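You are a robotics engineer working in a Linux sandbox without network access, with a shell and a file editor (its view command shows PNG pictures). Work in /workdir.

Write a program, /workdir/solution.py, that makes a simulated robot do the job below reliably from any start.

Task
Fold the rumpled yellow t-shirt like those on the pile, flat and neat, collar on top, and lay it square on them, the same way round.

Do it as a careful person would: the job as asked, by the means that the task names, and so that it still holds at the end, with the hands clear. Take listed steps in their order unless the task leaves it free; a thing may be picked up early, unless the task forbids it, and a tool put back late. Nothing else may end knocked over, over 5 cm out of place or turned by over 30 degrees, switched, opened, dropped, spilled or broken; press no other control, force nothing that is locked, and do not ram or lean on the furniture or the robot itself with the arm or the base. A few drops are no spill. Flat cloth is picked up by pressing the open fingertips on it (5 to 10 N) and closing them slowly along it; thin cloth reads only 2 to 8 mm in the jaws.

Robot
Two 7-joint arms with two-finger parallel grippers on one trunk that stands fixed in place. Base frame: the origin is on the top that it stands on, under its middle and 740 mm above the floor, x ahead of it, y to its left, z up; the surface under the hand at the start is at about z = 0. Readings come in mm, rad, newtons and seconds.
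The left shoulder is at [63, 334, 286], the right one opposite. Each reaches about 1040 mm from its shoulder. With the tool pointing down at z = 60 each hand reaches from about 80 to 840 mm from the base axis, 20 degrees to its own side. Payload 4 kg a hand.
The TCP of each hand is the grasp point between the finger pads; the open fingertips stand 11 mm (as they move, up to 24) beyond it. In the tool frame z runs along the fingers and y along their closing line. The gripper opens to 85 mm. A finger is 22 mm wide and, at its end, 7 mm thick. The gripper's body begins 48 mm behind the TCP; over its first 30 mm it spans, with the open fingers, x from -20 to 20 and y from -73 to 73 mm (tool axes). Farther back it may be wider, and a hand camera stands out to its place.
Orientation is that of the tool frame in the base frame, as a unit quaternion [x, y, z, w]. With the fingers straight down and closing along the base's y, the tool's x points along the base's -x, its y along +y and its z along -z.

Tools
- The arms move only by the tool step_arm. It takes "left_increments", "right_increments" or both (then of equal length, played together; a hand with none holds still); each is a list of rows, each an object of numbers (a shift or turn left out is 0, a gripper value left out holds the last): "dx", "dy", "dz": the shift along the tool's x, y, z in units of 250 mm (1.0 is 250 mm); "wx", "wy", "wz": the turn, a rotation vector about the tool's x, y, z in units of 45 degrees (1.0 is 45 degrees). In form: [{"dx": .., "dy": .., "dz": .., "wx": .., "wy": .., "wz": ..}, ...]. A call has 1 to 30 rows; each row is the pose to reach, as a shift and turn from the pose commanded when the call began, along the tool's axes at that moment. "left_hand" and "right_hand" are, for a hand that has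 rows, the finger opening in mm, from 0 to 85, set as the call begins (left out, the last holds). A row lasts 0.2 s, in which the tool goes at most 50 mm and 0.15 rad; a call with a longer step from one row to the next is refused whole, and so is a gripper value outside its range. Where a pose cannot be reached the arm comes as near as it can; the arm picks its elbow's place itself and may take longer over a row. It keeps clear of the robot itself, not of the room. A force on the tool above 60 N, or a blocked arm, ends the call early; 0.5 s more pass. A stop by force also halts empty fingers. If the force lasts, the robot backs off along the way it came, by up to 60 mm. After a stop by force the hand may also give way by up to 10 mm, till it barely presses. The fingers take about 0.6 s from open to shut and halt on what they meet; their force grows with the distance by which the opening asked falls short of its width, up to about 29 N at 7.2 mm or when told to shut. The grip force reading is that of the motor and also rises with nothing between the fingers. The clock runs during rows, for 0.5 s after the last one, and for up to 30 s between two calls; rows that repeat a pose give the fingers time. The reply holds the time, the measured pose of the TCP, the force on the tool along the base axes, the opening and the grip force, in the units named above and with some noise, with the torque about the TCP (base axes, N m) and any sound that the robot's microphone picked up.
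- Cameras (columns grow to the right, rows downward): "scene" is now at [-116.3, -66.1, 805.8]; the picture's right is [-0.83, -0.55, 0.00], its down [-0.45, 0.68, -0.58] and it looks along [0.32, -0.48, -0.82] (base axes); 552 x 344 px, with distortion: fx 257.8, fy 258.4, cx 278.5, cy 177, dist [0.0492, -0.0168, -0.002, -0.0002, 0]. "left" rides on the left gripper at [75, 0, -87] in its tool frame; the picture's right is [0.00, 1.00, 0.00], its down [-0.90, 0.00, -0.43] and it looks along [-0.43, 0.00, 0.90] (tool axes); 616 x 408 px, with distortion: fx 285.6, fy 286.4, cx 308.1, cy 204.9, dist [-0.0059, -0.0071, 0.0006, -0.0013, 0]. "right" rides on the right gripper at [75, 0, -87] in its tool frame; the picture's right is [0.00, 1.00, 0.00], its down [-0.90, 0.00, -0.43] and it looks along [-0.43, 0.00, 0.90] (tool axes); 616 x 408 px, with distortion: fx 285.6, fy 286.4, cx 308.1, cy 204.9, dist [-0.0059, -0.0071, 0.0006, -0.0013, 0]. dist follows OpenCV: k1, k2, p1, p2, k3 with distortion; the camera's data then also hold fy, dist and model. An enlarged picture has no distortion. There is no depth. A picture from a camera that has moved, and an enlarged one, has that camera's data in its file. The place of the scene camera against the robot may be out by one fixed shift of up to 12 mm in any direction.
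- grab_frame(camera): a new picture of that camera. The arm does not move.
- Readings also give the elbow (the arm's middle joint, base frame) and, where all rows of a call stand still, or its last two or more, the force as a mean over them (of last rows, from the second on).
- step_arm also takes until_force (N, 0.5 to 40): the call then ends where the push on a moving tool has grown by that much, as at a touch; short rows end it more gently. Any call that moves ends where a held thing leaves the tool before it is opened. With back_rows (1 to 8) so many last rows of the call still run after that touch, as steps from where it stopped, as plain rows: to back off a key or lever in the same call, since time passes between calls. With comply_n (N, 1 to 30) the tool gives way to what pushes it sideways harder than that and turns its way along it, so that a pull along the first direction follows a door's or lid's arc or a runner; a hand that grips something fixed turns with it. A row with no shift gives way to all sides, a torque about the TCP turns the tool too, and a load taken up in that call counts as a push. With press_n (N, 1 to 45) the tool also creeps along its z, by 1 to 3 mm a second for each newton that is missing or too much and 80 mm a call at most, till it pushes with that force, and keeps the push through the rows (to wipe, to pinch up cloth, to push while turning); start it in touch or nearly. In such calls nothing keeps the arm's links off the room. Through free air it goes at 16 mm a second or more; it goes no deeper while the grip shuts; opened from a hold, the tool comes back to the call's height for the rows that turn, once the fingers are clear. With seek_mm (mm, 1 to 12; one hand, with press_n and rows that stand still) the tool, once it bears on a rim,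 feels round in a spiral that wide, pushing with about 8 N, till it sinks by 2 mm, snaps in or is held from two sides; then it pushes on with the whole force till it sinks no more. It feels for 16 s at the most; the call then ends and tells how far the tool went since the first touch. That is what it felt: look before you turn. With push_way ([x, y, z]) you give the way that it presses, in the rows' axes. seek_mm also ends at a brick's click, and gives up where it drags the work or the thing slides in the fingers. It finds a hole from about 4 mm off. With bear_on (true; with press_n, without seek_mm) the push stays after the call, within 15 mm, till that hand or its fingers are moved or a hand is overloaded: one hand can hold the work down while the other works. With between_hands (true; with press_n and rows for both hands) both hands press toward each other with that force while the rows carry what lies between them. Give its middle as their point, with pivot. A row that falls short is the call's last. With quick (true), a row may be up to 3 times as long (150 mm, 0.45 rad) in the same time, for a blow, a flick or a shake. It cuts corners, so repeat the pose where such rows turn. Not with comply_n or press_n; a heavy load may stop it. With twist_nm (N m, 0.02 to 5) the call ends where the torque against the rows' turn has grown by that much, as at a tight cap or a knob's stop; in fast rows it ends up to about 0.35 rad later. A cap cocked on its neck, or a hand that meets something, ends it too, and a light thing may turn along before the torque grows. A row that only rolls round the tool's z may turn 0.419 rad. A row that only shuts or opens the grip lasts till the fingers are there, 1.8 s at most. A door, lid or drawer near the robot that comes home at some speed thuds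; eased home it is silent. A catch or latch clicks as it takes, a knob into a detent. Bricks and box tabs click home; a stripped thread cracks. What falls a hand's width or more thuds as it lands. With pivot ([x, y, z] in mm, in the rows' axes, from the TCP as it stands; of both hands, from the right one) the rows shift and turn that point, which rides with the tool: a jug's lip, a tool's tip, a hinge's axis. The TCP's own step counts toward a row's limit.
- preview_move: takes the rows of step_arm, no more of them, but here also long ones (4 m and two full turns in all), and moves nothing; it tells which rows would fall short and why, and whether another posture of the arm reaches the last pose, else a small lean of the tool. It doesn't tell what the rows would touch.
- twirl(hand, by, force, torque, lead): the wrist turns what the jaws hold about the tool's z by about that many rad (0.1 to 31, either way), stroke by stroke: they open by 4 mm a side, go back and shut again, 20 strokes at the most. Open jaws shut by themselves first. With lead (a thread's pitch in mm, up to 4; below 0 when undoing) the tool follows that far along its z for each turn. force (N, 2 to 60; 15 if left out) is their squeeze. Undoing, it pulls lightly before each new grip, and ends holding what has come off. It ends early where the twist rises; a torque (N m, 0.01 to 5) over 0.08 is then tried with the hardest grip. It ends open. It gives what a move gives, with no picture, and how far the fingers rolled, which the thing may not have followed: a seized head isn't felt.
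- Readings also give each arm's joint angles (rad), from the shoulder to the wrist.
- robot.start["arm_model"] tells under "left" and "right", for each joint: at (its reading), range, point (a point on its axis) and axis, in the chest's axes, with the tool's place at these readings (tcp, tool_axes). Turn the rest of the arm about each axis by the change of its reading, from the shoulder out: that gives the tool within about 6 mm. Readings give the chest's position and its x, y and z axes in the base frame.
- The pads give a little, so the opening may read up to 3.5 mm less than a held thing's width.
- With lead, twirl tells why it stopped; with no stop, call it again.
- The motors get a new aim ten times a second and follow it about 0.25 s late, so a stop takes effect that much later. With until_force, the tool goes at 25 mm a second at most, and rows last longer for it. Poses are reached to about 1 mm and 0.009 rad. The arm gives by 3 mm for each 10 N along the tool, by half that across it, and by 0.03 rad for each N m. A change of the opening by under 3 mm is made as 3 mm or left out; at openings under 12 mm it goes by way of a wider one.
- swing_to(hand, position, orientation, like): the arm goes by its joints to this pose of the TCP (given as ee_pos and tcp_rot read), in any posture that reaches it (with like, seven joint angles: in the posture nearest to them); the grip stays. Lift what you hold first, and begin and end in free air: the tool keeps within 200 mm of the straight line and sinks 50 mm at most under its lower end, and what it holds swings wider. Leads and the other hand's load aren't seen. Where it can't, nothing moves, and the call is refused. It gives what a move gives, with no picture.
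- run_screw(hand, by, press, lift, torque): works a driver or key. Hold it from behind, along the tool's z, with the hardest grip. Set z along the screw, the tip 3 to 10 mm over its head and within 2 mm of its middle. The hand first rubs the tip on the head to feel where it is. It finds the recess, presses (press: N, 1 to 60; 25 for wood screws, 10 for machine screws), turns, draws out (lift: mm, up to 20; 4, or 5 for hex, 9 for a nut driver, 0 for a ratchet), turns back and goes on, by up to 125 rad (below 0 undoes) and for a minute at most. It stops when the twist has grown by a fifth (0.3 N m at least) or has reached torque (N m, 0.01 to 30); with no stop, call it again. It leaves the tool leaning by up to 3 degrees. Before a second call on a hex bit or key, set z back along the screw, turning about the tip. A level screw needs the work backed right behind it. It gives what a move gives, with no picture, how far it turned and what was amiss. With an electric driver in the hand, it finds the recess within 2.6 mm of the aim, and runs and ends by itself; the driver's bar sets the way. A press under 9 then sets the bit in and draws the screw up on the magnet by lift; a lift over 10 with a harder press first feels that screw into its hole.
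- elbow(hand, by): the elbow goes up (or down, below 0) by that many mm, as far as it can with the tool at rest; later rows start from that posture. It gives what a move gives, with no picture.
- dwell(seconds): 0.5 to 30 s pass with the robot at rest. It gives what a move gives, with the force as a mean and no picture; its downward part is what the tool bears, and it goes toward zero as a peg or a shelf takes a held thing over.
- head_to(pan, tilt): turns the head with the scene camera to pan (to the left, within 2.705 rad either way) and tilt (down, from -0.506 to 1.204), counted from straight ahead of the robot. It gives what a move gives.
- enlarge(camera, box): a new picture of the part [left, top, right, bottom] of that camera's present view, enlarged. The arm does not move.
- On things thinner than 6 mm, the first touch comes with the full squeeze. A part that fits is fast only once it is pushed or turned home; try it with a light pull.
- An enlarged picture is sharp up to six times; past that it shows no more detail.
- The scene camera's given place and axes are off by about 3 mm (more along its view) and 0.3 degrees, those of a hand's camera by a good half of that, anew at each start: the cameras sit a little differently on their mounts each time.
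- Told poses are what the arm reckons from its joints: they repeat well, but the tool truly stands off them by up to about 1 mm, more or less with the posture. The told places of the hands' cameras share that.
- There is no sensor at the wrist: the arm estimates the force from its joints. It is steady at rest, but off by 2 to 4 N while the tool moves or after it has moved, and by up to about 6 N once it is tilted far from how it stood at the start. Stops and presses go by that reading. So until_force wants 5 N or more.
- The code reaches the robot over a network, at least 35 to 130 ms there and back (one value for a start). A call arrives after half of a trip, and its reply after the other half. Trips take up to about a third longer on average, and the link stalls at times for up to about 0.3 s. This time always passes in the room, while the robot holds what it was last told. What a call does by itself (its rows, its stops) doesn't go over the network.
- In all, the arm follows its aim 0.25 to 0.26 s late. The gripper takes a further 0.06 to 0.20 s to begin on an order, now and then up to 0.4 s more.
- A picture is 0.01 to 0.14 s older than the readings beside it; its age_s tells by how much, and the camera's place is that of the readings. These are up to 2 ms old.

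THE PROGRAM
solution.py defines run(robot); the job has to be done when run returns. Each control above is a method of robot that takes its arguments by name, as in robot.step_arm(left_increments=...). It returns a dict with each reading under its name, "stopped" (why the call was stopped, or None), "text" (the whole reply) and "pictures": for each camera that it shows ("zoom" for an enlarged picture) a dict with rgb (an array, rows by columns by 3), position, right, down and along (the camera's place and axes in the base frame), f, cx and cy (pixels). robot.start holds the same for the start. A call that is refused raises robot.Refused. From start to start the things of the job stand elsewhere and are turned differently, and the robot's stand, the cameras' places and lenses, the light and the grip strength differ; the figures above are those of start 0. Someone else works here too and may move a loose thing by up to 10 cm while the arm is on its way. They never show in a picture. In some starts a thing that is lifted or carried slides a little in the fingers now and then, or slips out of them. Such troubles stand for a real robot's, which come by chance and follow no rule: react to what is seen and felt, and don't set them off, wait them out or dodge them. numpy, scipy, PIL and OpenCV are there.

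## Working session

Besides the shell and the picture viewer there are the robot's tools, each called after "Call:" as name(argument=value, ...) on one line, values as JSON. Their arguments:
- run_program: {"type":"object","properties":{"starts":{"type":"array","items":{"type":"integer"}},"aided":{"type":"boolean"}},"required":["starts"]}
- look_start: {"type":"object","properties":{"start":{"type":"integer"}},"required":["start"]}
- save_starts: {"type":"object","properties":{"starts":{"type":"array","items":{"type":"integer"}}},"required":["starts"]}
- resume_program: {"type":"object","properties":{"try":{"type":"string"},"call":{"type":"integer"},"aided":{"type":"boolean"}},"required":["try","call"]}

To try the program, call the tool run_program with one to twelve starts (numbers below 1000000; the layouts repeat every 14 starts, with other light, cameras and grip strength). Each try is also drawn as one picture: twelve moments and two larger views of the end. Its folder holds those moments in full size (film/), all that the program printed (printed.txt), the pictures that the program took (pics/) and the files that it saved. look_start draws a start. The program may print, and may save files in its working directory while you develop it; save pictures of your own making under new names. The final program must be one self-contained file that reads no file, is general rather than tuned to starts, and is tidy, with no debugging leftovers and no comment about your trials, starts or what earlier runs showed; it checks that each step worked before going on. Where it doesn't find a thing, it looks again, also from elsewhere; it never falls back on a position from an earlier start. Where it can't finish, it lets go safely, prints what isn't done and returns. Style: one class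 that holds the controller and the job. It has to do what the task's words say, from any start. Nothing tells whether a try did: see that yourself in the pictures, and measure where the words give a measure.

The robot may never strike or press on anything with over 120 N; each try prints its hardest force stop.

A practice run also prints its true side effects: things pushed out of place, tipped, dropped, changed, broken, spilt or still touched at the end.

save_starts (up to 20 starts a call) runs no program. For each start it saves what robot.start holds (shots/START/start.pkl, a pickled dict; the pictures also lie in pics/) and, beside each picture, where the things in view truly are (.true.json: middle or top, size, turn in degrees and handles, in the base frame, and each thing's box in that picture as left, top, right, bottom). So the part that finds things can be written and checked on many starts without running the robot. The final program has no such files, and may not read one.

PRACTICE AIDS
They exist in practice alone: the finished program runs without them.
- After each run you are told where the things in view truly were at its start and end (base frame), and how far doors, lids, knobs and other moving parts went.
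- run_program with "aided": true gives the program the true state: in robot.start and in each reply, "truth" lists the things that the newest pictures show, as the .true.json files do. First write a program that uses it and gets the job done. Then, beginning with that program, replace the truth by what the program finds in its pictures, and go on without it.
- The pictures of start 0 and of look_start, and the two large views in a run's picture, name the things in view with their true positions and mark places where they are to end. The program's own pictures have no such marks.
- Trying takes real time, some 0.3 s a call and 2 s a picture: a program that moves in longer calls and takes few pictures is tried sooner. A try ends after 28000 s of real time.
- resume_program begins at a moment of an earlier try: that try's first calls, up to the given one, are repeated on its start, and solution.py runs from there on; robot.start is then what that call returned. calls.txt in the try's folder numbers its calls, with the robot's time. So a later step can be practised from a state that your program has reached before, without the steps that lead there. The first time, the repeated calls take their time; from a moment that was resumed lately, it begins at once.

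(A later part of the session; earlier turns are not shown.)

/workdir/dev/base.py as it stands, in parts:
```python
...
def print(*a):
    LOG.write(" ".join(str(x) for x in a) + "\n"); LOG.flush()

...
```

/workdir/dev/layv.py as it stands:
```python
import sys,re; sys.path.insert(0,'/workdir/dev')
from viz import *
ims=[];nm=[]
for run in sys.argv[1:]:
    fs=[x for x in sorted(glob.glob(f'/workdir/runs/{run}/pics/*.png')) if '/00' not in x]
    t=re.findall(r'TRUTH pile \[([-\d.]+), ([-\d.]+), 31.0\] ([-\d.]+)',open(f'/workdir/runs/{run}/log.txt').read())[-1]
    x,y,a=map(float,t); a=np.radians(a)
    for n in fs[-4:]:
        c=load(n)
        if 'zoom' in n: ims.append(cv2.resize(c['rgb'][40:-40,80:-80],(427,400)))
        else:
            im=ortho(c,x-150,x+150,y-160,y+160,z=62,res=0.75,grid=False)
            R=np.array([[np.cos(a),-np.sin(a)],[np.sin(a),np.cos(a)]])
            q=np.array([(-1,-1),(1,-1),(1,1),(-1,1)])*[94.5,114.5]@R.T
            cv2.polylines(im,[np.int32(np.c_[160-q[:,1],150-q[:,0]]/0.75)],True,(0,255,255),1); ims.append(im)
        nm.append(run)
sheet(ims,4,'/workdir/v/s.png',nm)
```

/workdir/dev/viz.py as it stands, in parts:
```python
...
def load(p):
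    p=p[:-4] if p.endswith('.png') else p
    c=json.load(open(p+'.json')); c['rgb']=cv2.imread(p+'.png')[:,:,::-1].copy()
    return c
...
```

View /workdir/v/s.png

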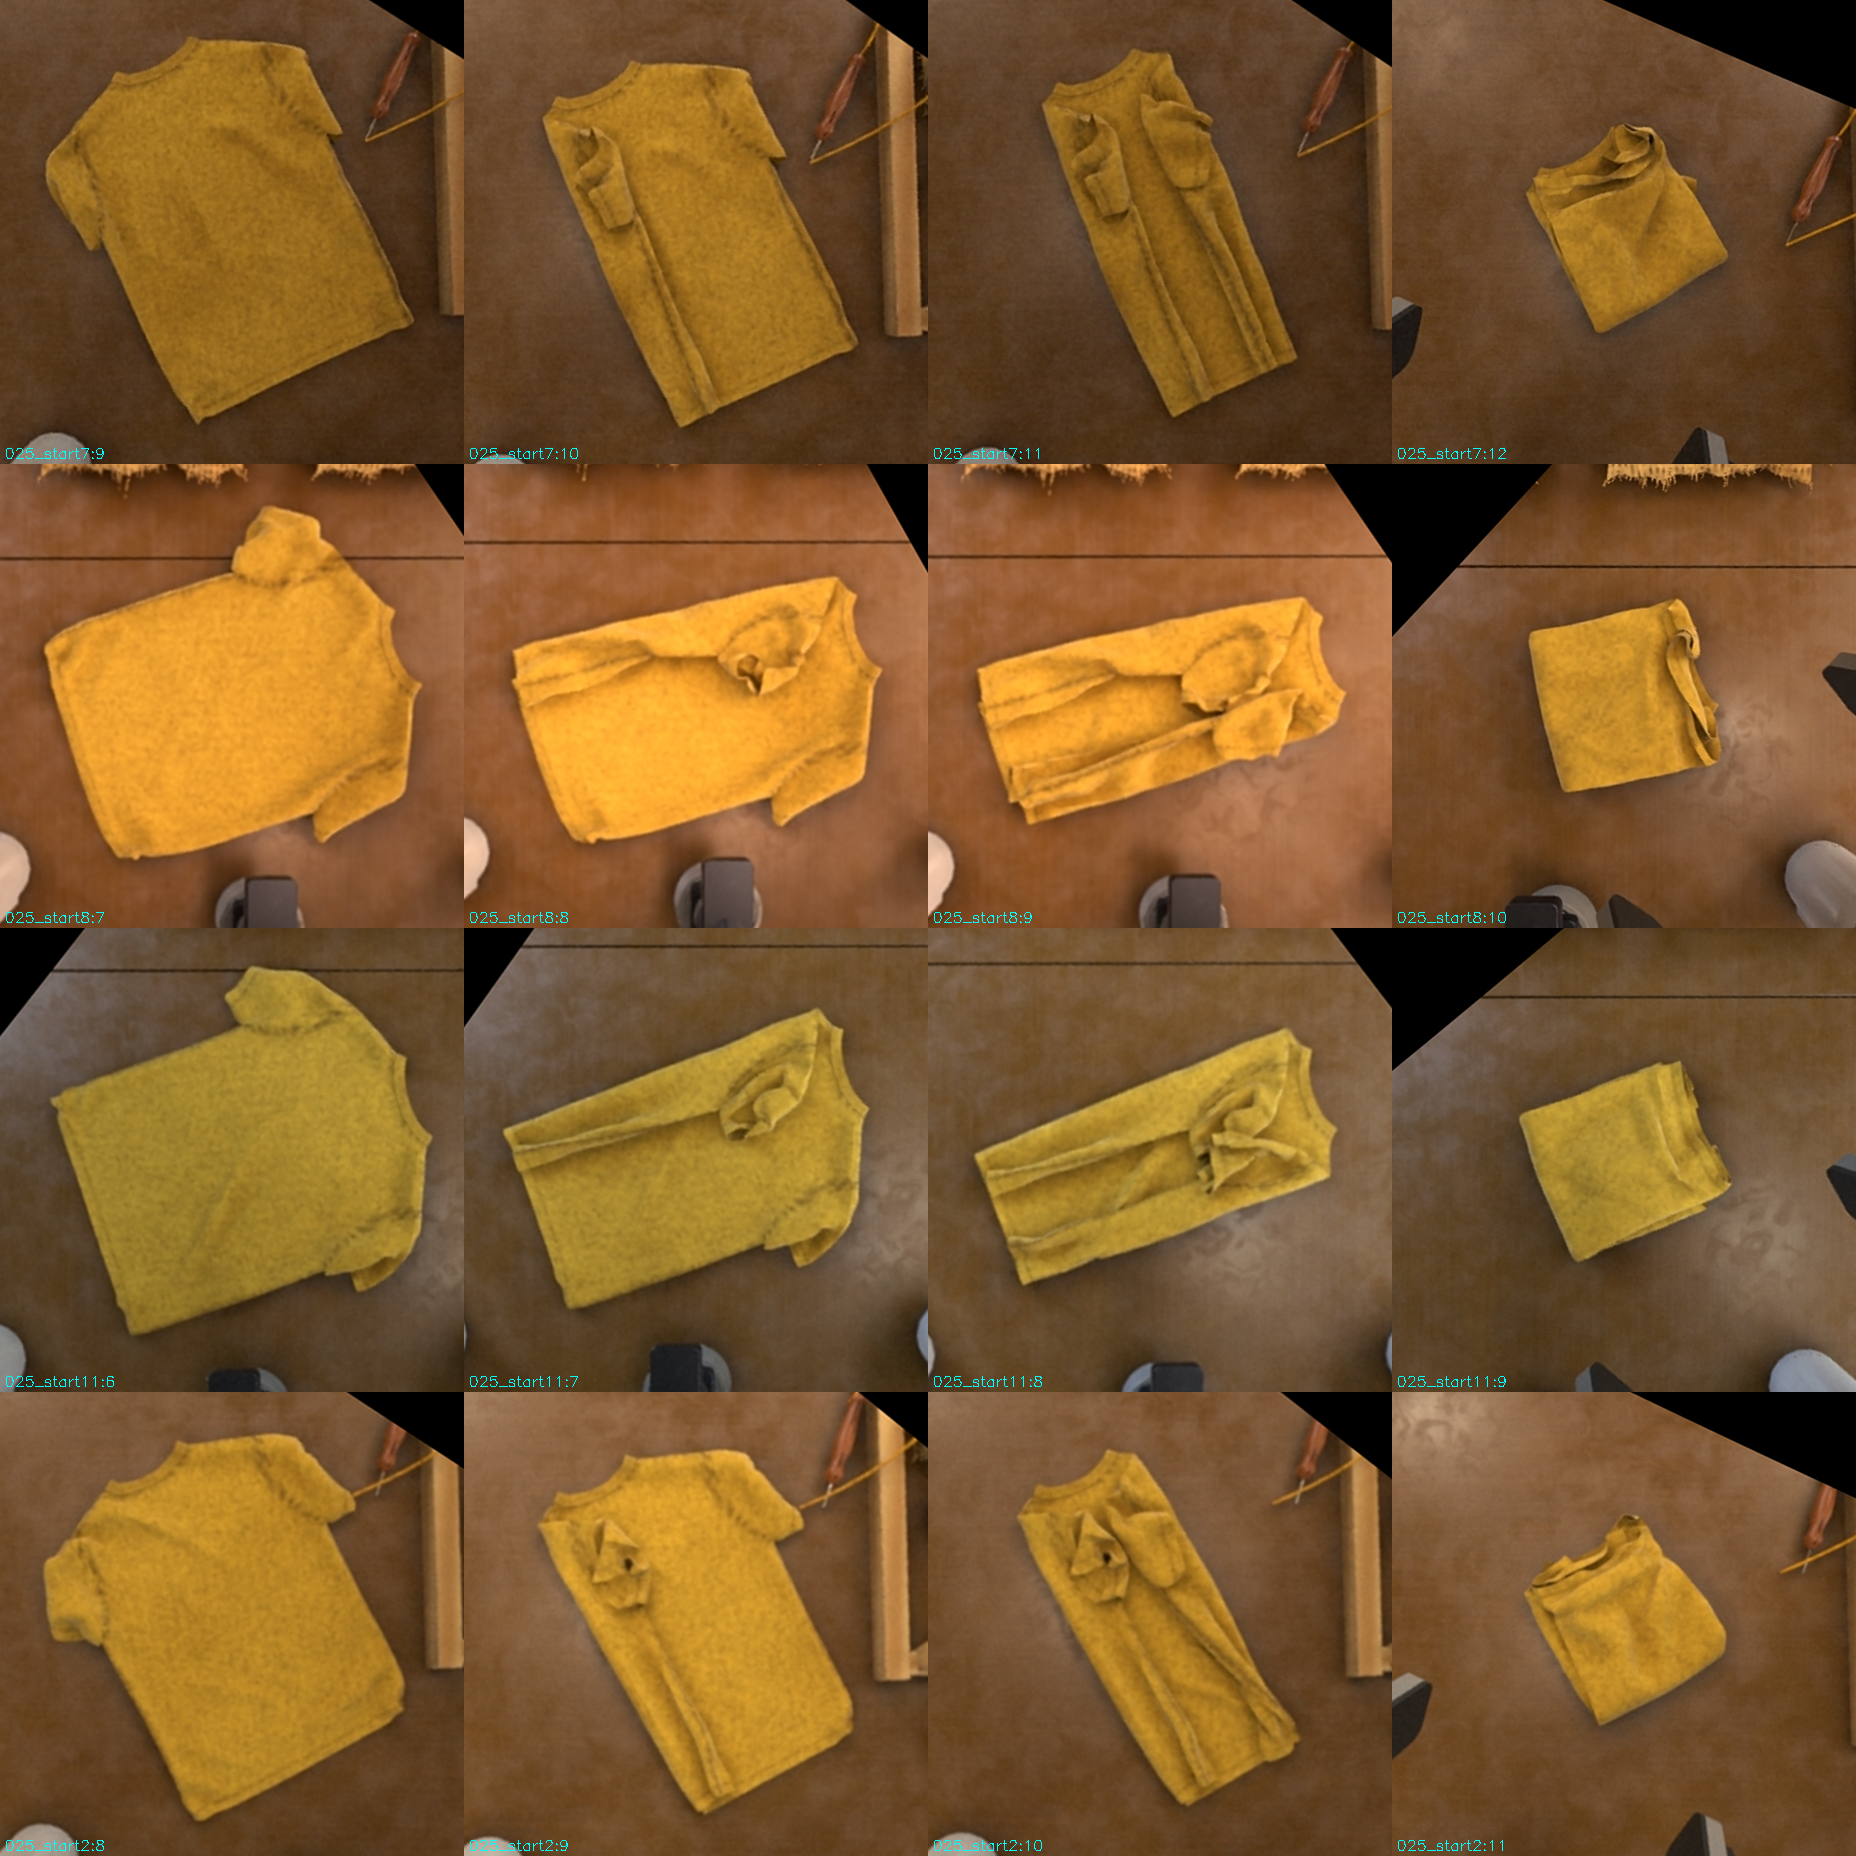

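```bash
cd /workdir; for d in runs/02[1-5]_*; do n=$(grep -h 'TRUTH pile' $d/log.txt | grep '31.0\]' | awk '{print $3,$4,$6}' | uniq | wc -l); echo "$d $n $(grep -h 'TRUTH pile' $d/log.txt | grep '31.0\]' | awk '{print $3,$4,$6}' | uniq | head -3 | tr '\n' ' ')"; done; grep -h 'TRUTH' runs/032_start7/log.txt | tail -4; grep -h 'TRUTH' runs/031_start7/log.txt | tail -4; ls runs/032_start7 runs/032_start7/pics | head -40; cat runs/032_start7/pics/*true.json 2>/dev/null | tail -c 1500
```

```text
runs/021_start0 1 [682.0, -485.0, 1.0 
runs/021_start11 1 [782.0, -584.0, 1.0 
runs/021_start2 1 [685.0, 681.0, 91.0 
runs/021_start4 1 [582.0, -485.0, 1.0 
runs/022_start0 1 [682.0, -485.0, 1.0 
runs/022_start1 1 [682.0, -485.0, 1.0 
runs/022_start10 1 [682.0, -485.0, 1.0 
runs/022_start11 1 [782.0, -584.0, 1.0 
runs/022_start12 1 [682.0, -485.0, 1.0 
runs/022_start2 1 [685.0, 681.0, 91.0 
runs/022_start3 1 [685.0, 682.0, 91.0 
runs/022_start4 1 [582.0, -485.0, 1.0 
runs/022_start5 1 [685.0, 681.0, 91.0 
runs/022_start6 1 [682.0, -485.0, 1.0 
runs/022_start7 1 [635.0, 681.0, 91.0 
runs/022_start9 1 [682.0, -485.0, 1.0 
runs/023_start0 1 [682.0, -485.0, 1.0 
runs/023_start2 1 [685.0, 681.0, 91.0 
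runs/024_start0 1 [682.0, -485.0, 1.0 
runs/024_start1 1 [682.0, -485.0, 1.0 
runs/024_start11 1 [782.0, -584.0, 1.0 
runs/024_start2 1 [685.0, 681.0, 91.0 
runs/024_start3 1 [685.0, 682.0, 91.0 
runs/024_start4 1 [582.0, -485.0, 1.0 
runs/024_start7 1 [635.0, 681.0, 91.0 
runs/024_start9 1 [682.0, -485.0, 1.0 
runs/025_start0 1 [682.0, -485.0, 1.0 
runs/025_start1 1 [682.0, -485.0, 1.0 
runs/025_start11 2 [782.0, -584.0, 1.0 [782.0, -585.0, 1.0 
runs/025_start13 1 [685.0, 681.0, 91.0 
runs/025_start2 1 [685.0, 681.0, 91.0 
runs/025_start3 1 [685.0, 682.0, 91.0 
runs/025_start4 1 [582.0, -485.0, 1.0 
runs/025_start5 1 [685.0, 681.0, 91.0 
runs/025_start6 1 [682.0, -485.0, 1.0 
runs/025_start7 1 [635.0, 681.0, 91.0 
runs/025_start8 1 [682.0, -485.0, 1.0 
runs/025_start9 1 [682.0, -485.0, 1.0 
    TRUTH [[615, 340, 50], [600, 440, 58], [613, 448, 62], [676, 292, 59]] [555, 371, 43] 0.27 87.0
    TRUTH pile [653.0, 384.0, 31.0] 95.0
    TRUTH pile [641.0, 384.0, 10.0] 94.0
    TRUTH [[615, 340, 50], [600, 440, 58], [613, 448, 62], [676, 292, 59]] [555, 371, 43] 0.27 87.0
    TRUTH [[576, 636, 58], [560, 742, 54], [591, 755, 61], [642, 596, 57]] [536, 684, 43] 0.26 81.0
    TRUTH pile [633.0, 684.0, 31.0] 90.0
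    TRUTH pile [621.0, 685.0, 10.0] 89.0
    TRUTH [[576, 636, 58], [560, 742, 54], [591, 755, 61], [642, 596, 57]] [536, 684, 43] 0.26 81.0
runs/032_start7:
calls.txt
film
film.png
log.txt
pics
printed.txt
shot01.png
solution.py

runs/032_start7/pics:
276_left.json
276_left.png
291_left.json
291_left.png
302_zoom.json
302_zoom.png
305_zoom.json
305_zoom.png
313_left.json
313_left.png
318_left.json
318_left.png
```

```bash
cd /workdir; rm -f v/s.png; python3 dev/layv.py 032_start7; cat dev/t11.py
```

```text
import sys; sys.path.insert(0,'dev')
from smoke import *
ims=[]
for s in map(int,sys.argv[1:]):
    f,heap,pic=setup(s); f.robot=Kin(f.robot.start); f.reply=f.robot.dwell(); f.work=np.array(WORK[s],float); f.withdraw()
    w,l=f.pile.size
    fr=np.array([*to_table(f.work,(0,315)),f.work[2]]); rect=np.array([(-1,-1),(1,-1),(1,1),(-1,1)])*[w/2,l/2]
    p=synth(f,to_table(fr,rect)); g=f.fold_end_grips(p,fr); t=time.time()
    route=f.choose_route(p,g); print(s,np.round(route).tolist(),round(time.time()-t))
    im=f.overhead(pic,0)[0].astype(np.uint8).copy(); im[f.lanes<0]//=2
    for r in route+[fr]: cv2.polylines(im,[np.array([px(p) for p in to_table(r,rect)])],True,(0,255,255),1)
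    for a,b in zip(route,route[1:]):
        for plan in (f.plan_push(a,b,False),f.plan_push(b,a,True)):
            (h,P),=plan.poses.items(); print('   push',h,round(plan.cost),P[plan.marks[3]],P[plan.marks[4]])
    plan=f.plan_turn_over(g,route[-1]); print('   lay',round(plan.cost),[P[plan.marks[-4]] for P in plan.poses.values()])
    ims.append(cv2.resize(up(im),None,fx=0.8,fy=0.8))
sheet(ims,3,f'v/s{sys.argv[1]}.png')
```

View /workdir/v/s.png

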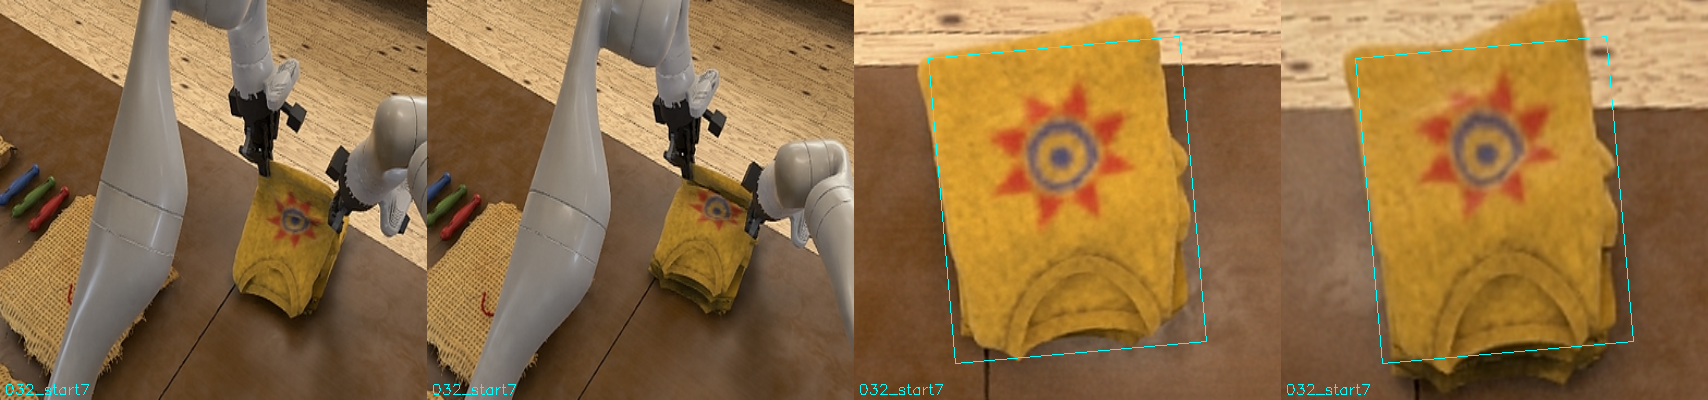

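```bash
cd /workdir; for s in 7 8 11 2; do echo == $s; grep -h 'TRUTH \[\[' runs/025_start$s/log.txt | awk '{print $(NF-1), $NF}' | tr '\n' ';'; echo; done; python3 - <<'P'
import json
t=json.load(open('/workdir/shots/7/pics/000_scene.true.json'))
for o in t['things']:
    if 'shirt' in o['name'] or o['name'].startswith('folded'): print(json.dumps(o))
print({k:v for k,v in t.items() if k!='things'})
P
```

```text
== 7
0.24 73.0;0.24 73.0;0.24 73.0;0.24 73.0;0.36 54.0;0.36 54.0;0.62 34.0;0.62 34.0;0.75 25.0;0.75 25.0;0.82 38.0;0.85 29.0;0.87 37.0;0.91 30.0;0.89 27.0;0.71 37.0;0.52 36.0;0.26 45.0;0.26 38.0;0.26 38.0;0.28 83.0;0.28 83.0;
== 8
0.24 73.0;0.24 73.0;0.24 73.0;0.24 73.0;0.31 47.0;0.31 47.0;0.46 45.0;0.3 56.0;0.33 67.0;0.33 67.0;0.71 28.0;0.71 28.0;0.9 32.0;0.73 35.0;0.56 34.0;0.28 45.0;0.29 38.0;0.29 38.0;0.32 79.0;
== 11
0.24 73.0;0.24 73.0;0.24 73.0;0.24 73.0;0.39 47.0;0.82 29.0;0.82 29.0;0.8 38.0;0.9 31.0;0.94 28.0;0.71 28.0;0.53 36.0;0.28 38.0;0.27 34.0;0.27 34.0;0.28 75.0;0.28 75.0;
== 2
0.24 73.0;0.24 73.0;0.24 73.0;0.24 73.0;0.29 54.0;0.51 63.0;0.51 63.0;0.72 50.0;0.72 50.0;0.88 35.0;0.87 31.0;0.9 27.0;0.91 32.0;0.72 37.0;0.51 37.0;0.26 46.0;0.28 37.0;0.28 37.0;0.29 76.0;0.29 76.0;
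{"name": "yellow t-shirt", "centre": [597.0, 374.0, 26.0], "corners": [[518.0, 264.0, 7.0], [710.0, 353.0, 8.0], [619.0, 489.0, 5.0], [511.0, 426.0, 31.0]], "top_z": 73.0, "own_corners": [[593.0, 355.0, 1.0], [646.0, 396.0, 1.0], [679.0, 422.0, 5.0], [532.0, 299.0, 1.0]], "lies_open": 0.24, "neck": [711.0, 388.0, 1.0], "box": [243, 203, 284, 248]}
{"name": "folded yellow t-shirt", "centre": [635.0, 681.0, 31.0], "size": [189.0, 229.0, 21.0], "yaw": 91.0, "tilt": 0, "foot_top_z": [21.0, 42.0], "box": [187, 183, 238, 217]}
{"name": "folded yellow t-shirt", "centre": [624.0, 689.0, 10.0], "size": [189.0, 229.0, 21.0], "yaw": 89.0, "tilt": 0, "foot_top_z": [-2.0, 22.0], "box": [185, 194, 237, 221]}
{'time_s': 0.0}
```

```bash
cd /workdir; rm -f v/s.png; python3 - <<'P'
import cv2,glob,numpy as np
a=cv2.imread('runs/032_start7/pics/318_left.png'); print(a.shape)
im=cv2.imread('runs/032_start7/film.png'); print(im.shape)
fs=sorted(glob.glob('runs/032_start7/film/*')); print(fs)
cv2.imwrite('v/s.png',im)
P
```

```text
(408, 616, 3)
(1000, 1280, 3)
['runs/032_start7/film/00_575s.png', 'runs/032_start7/film/01_575s.png', 'runs/032_start7/film/02_606s.png', 'runs/032_start7/film/03_606s.png', 'runs/032_start7/film/04_606s.png', 'runs/032_start7/film/05_641s.png', 'runs/032_start7/film/06_641s.png', 'runs/032_start7/film/07_676s.png', 'runs/032_start7/film/08_676s.png', 'runs/032_start7/film/09_676s.png', 'runs/032_start7/film/10_676s.png', 'runs/032_start7/film/11_676s.png']
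```

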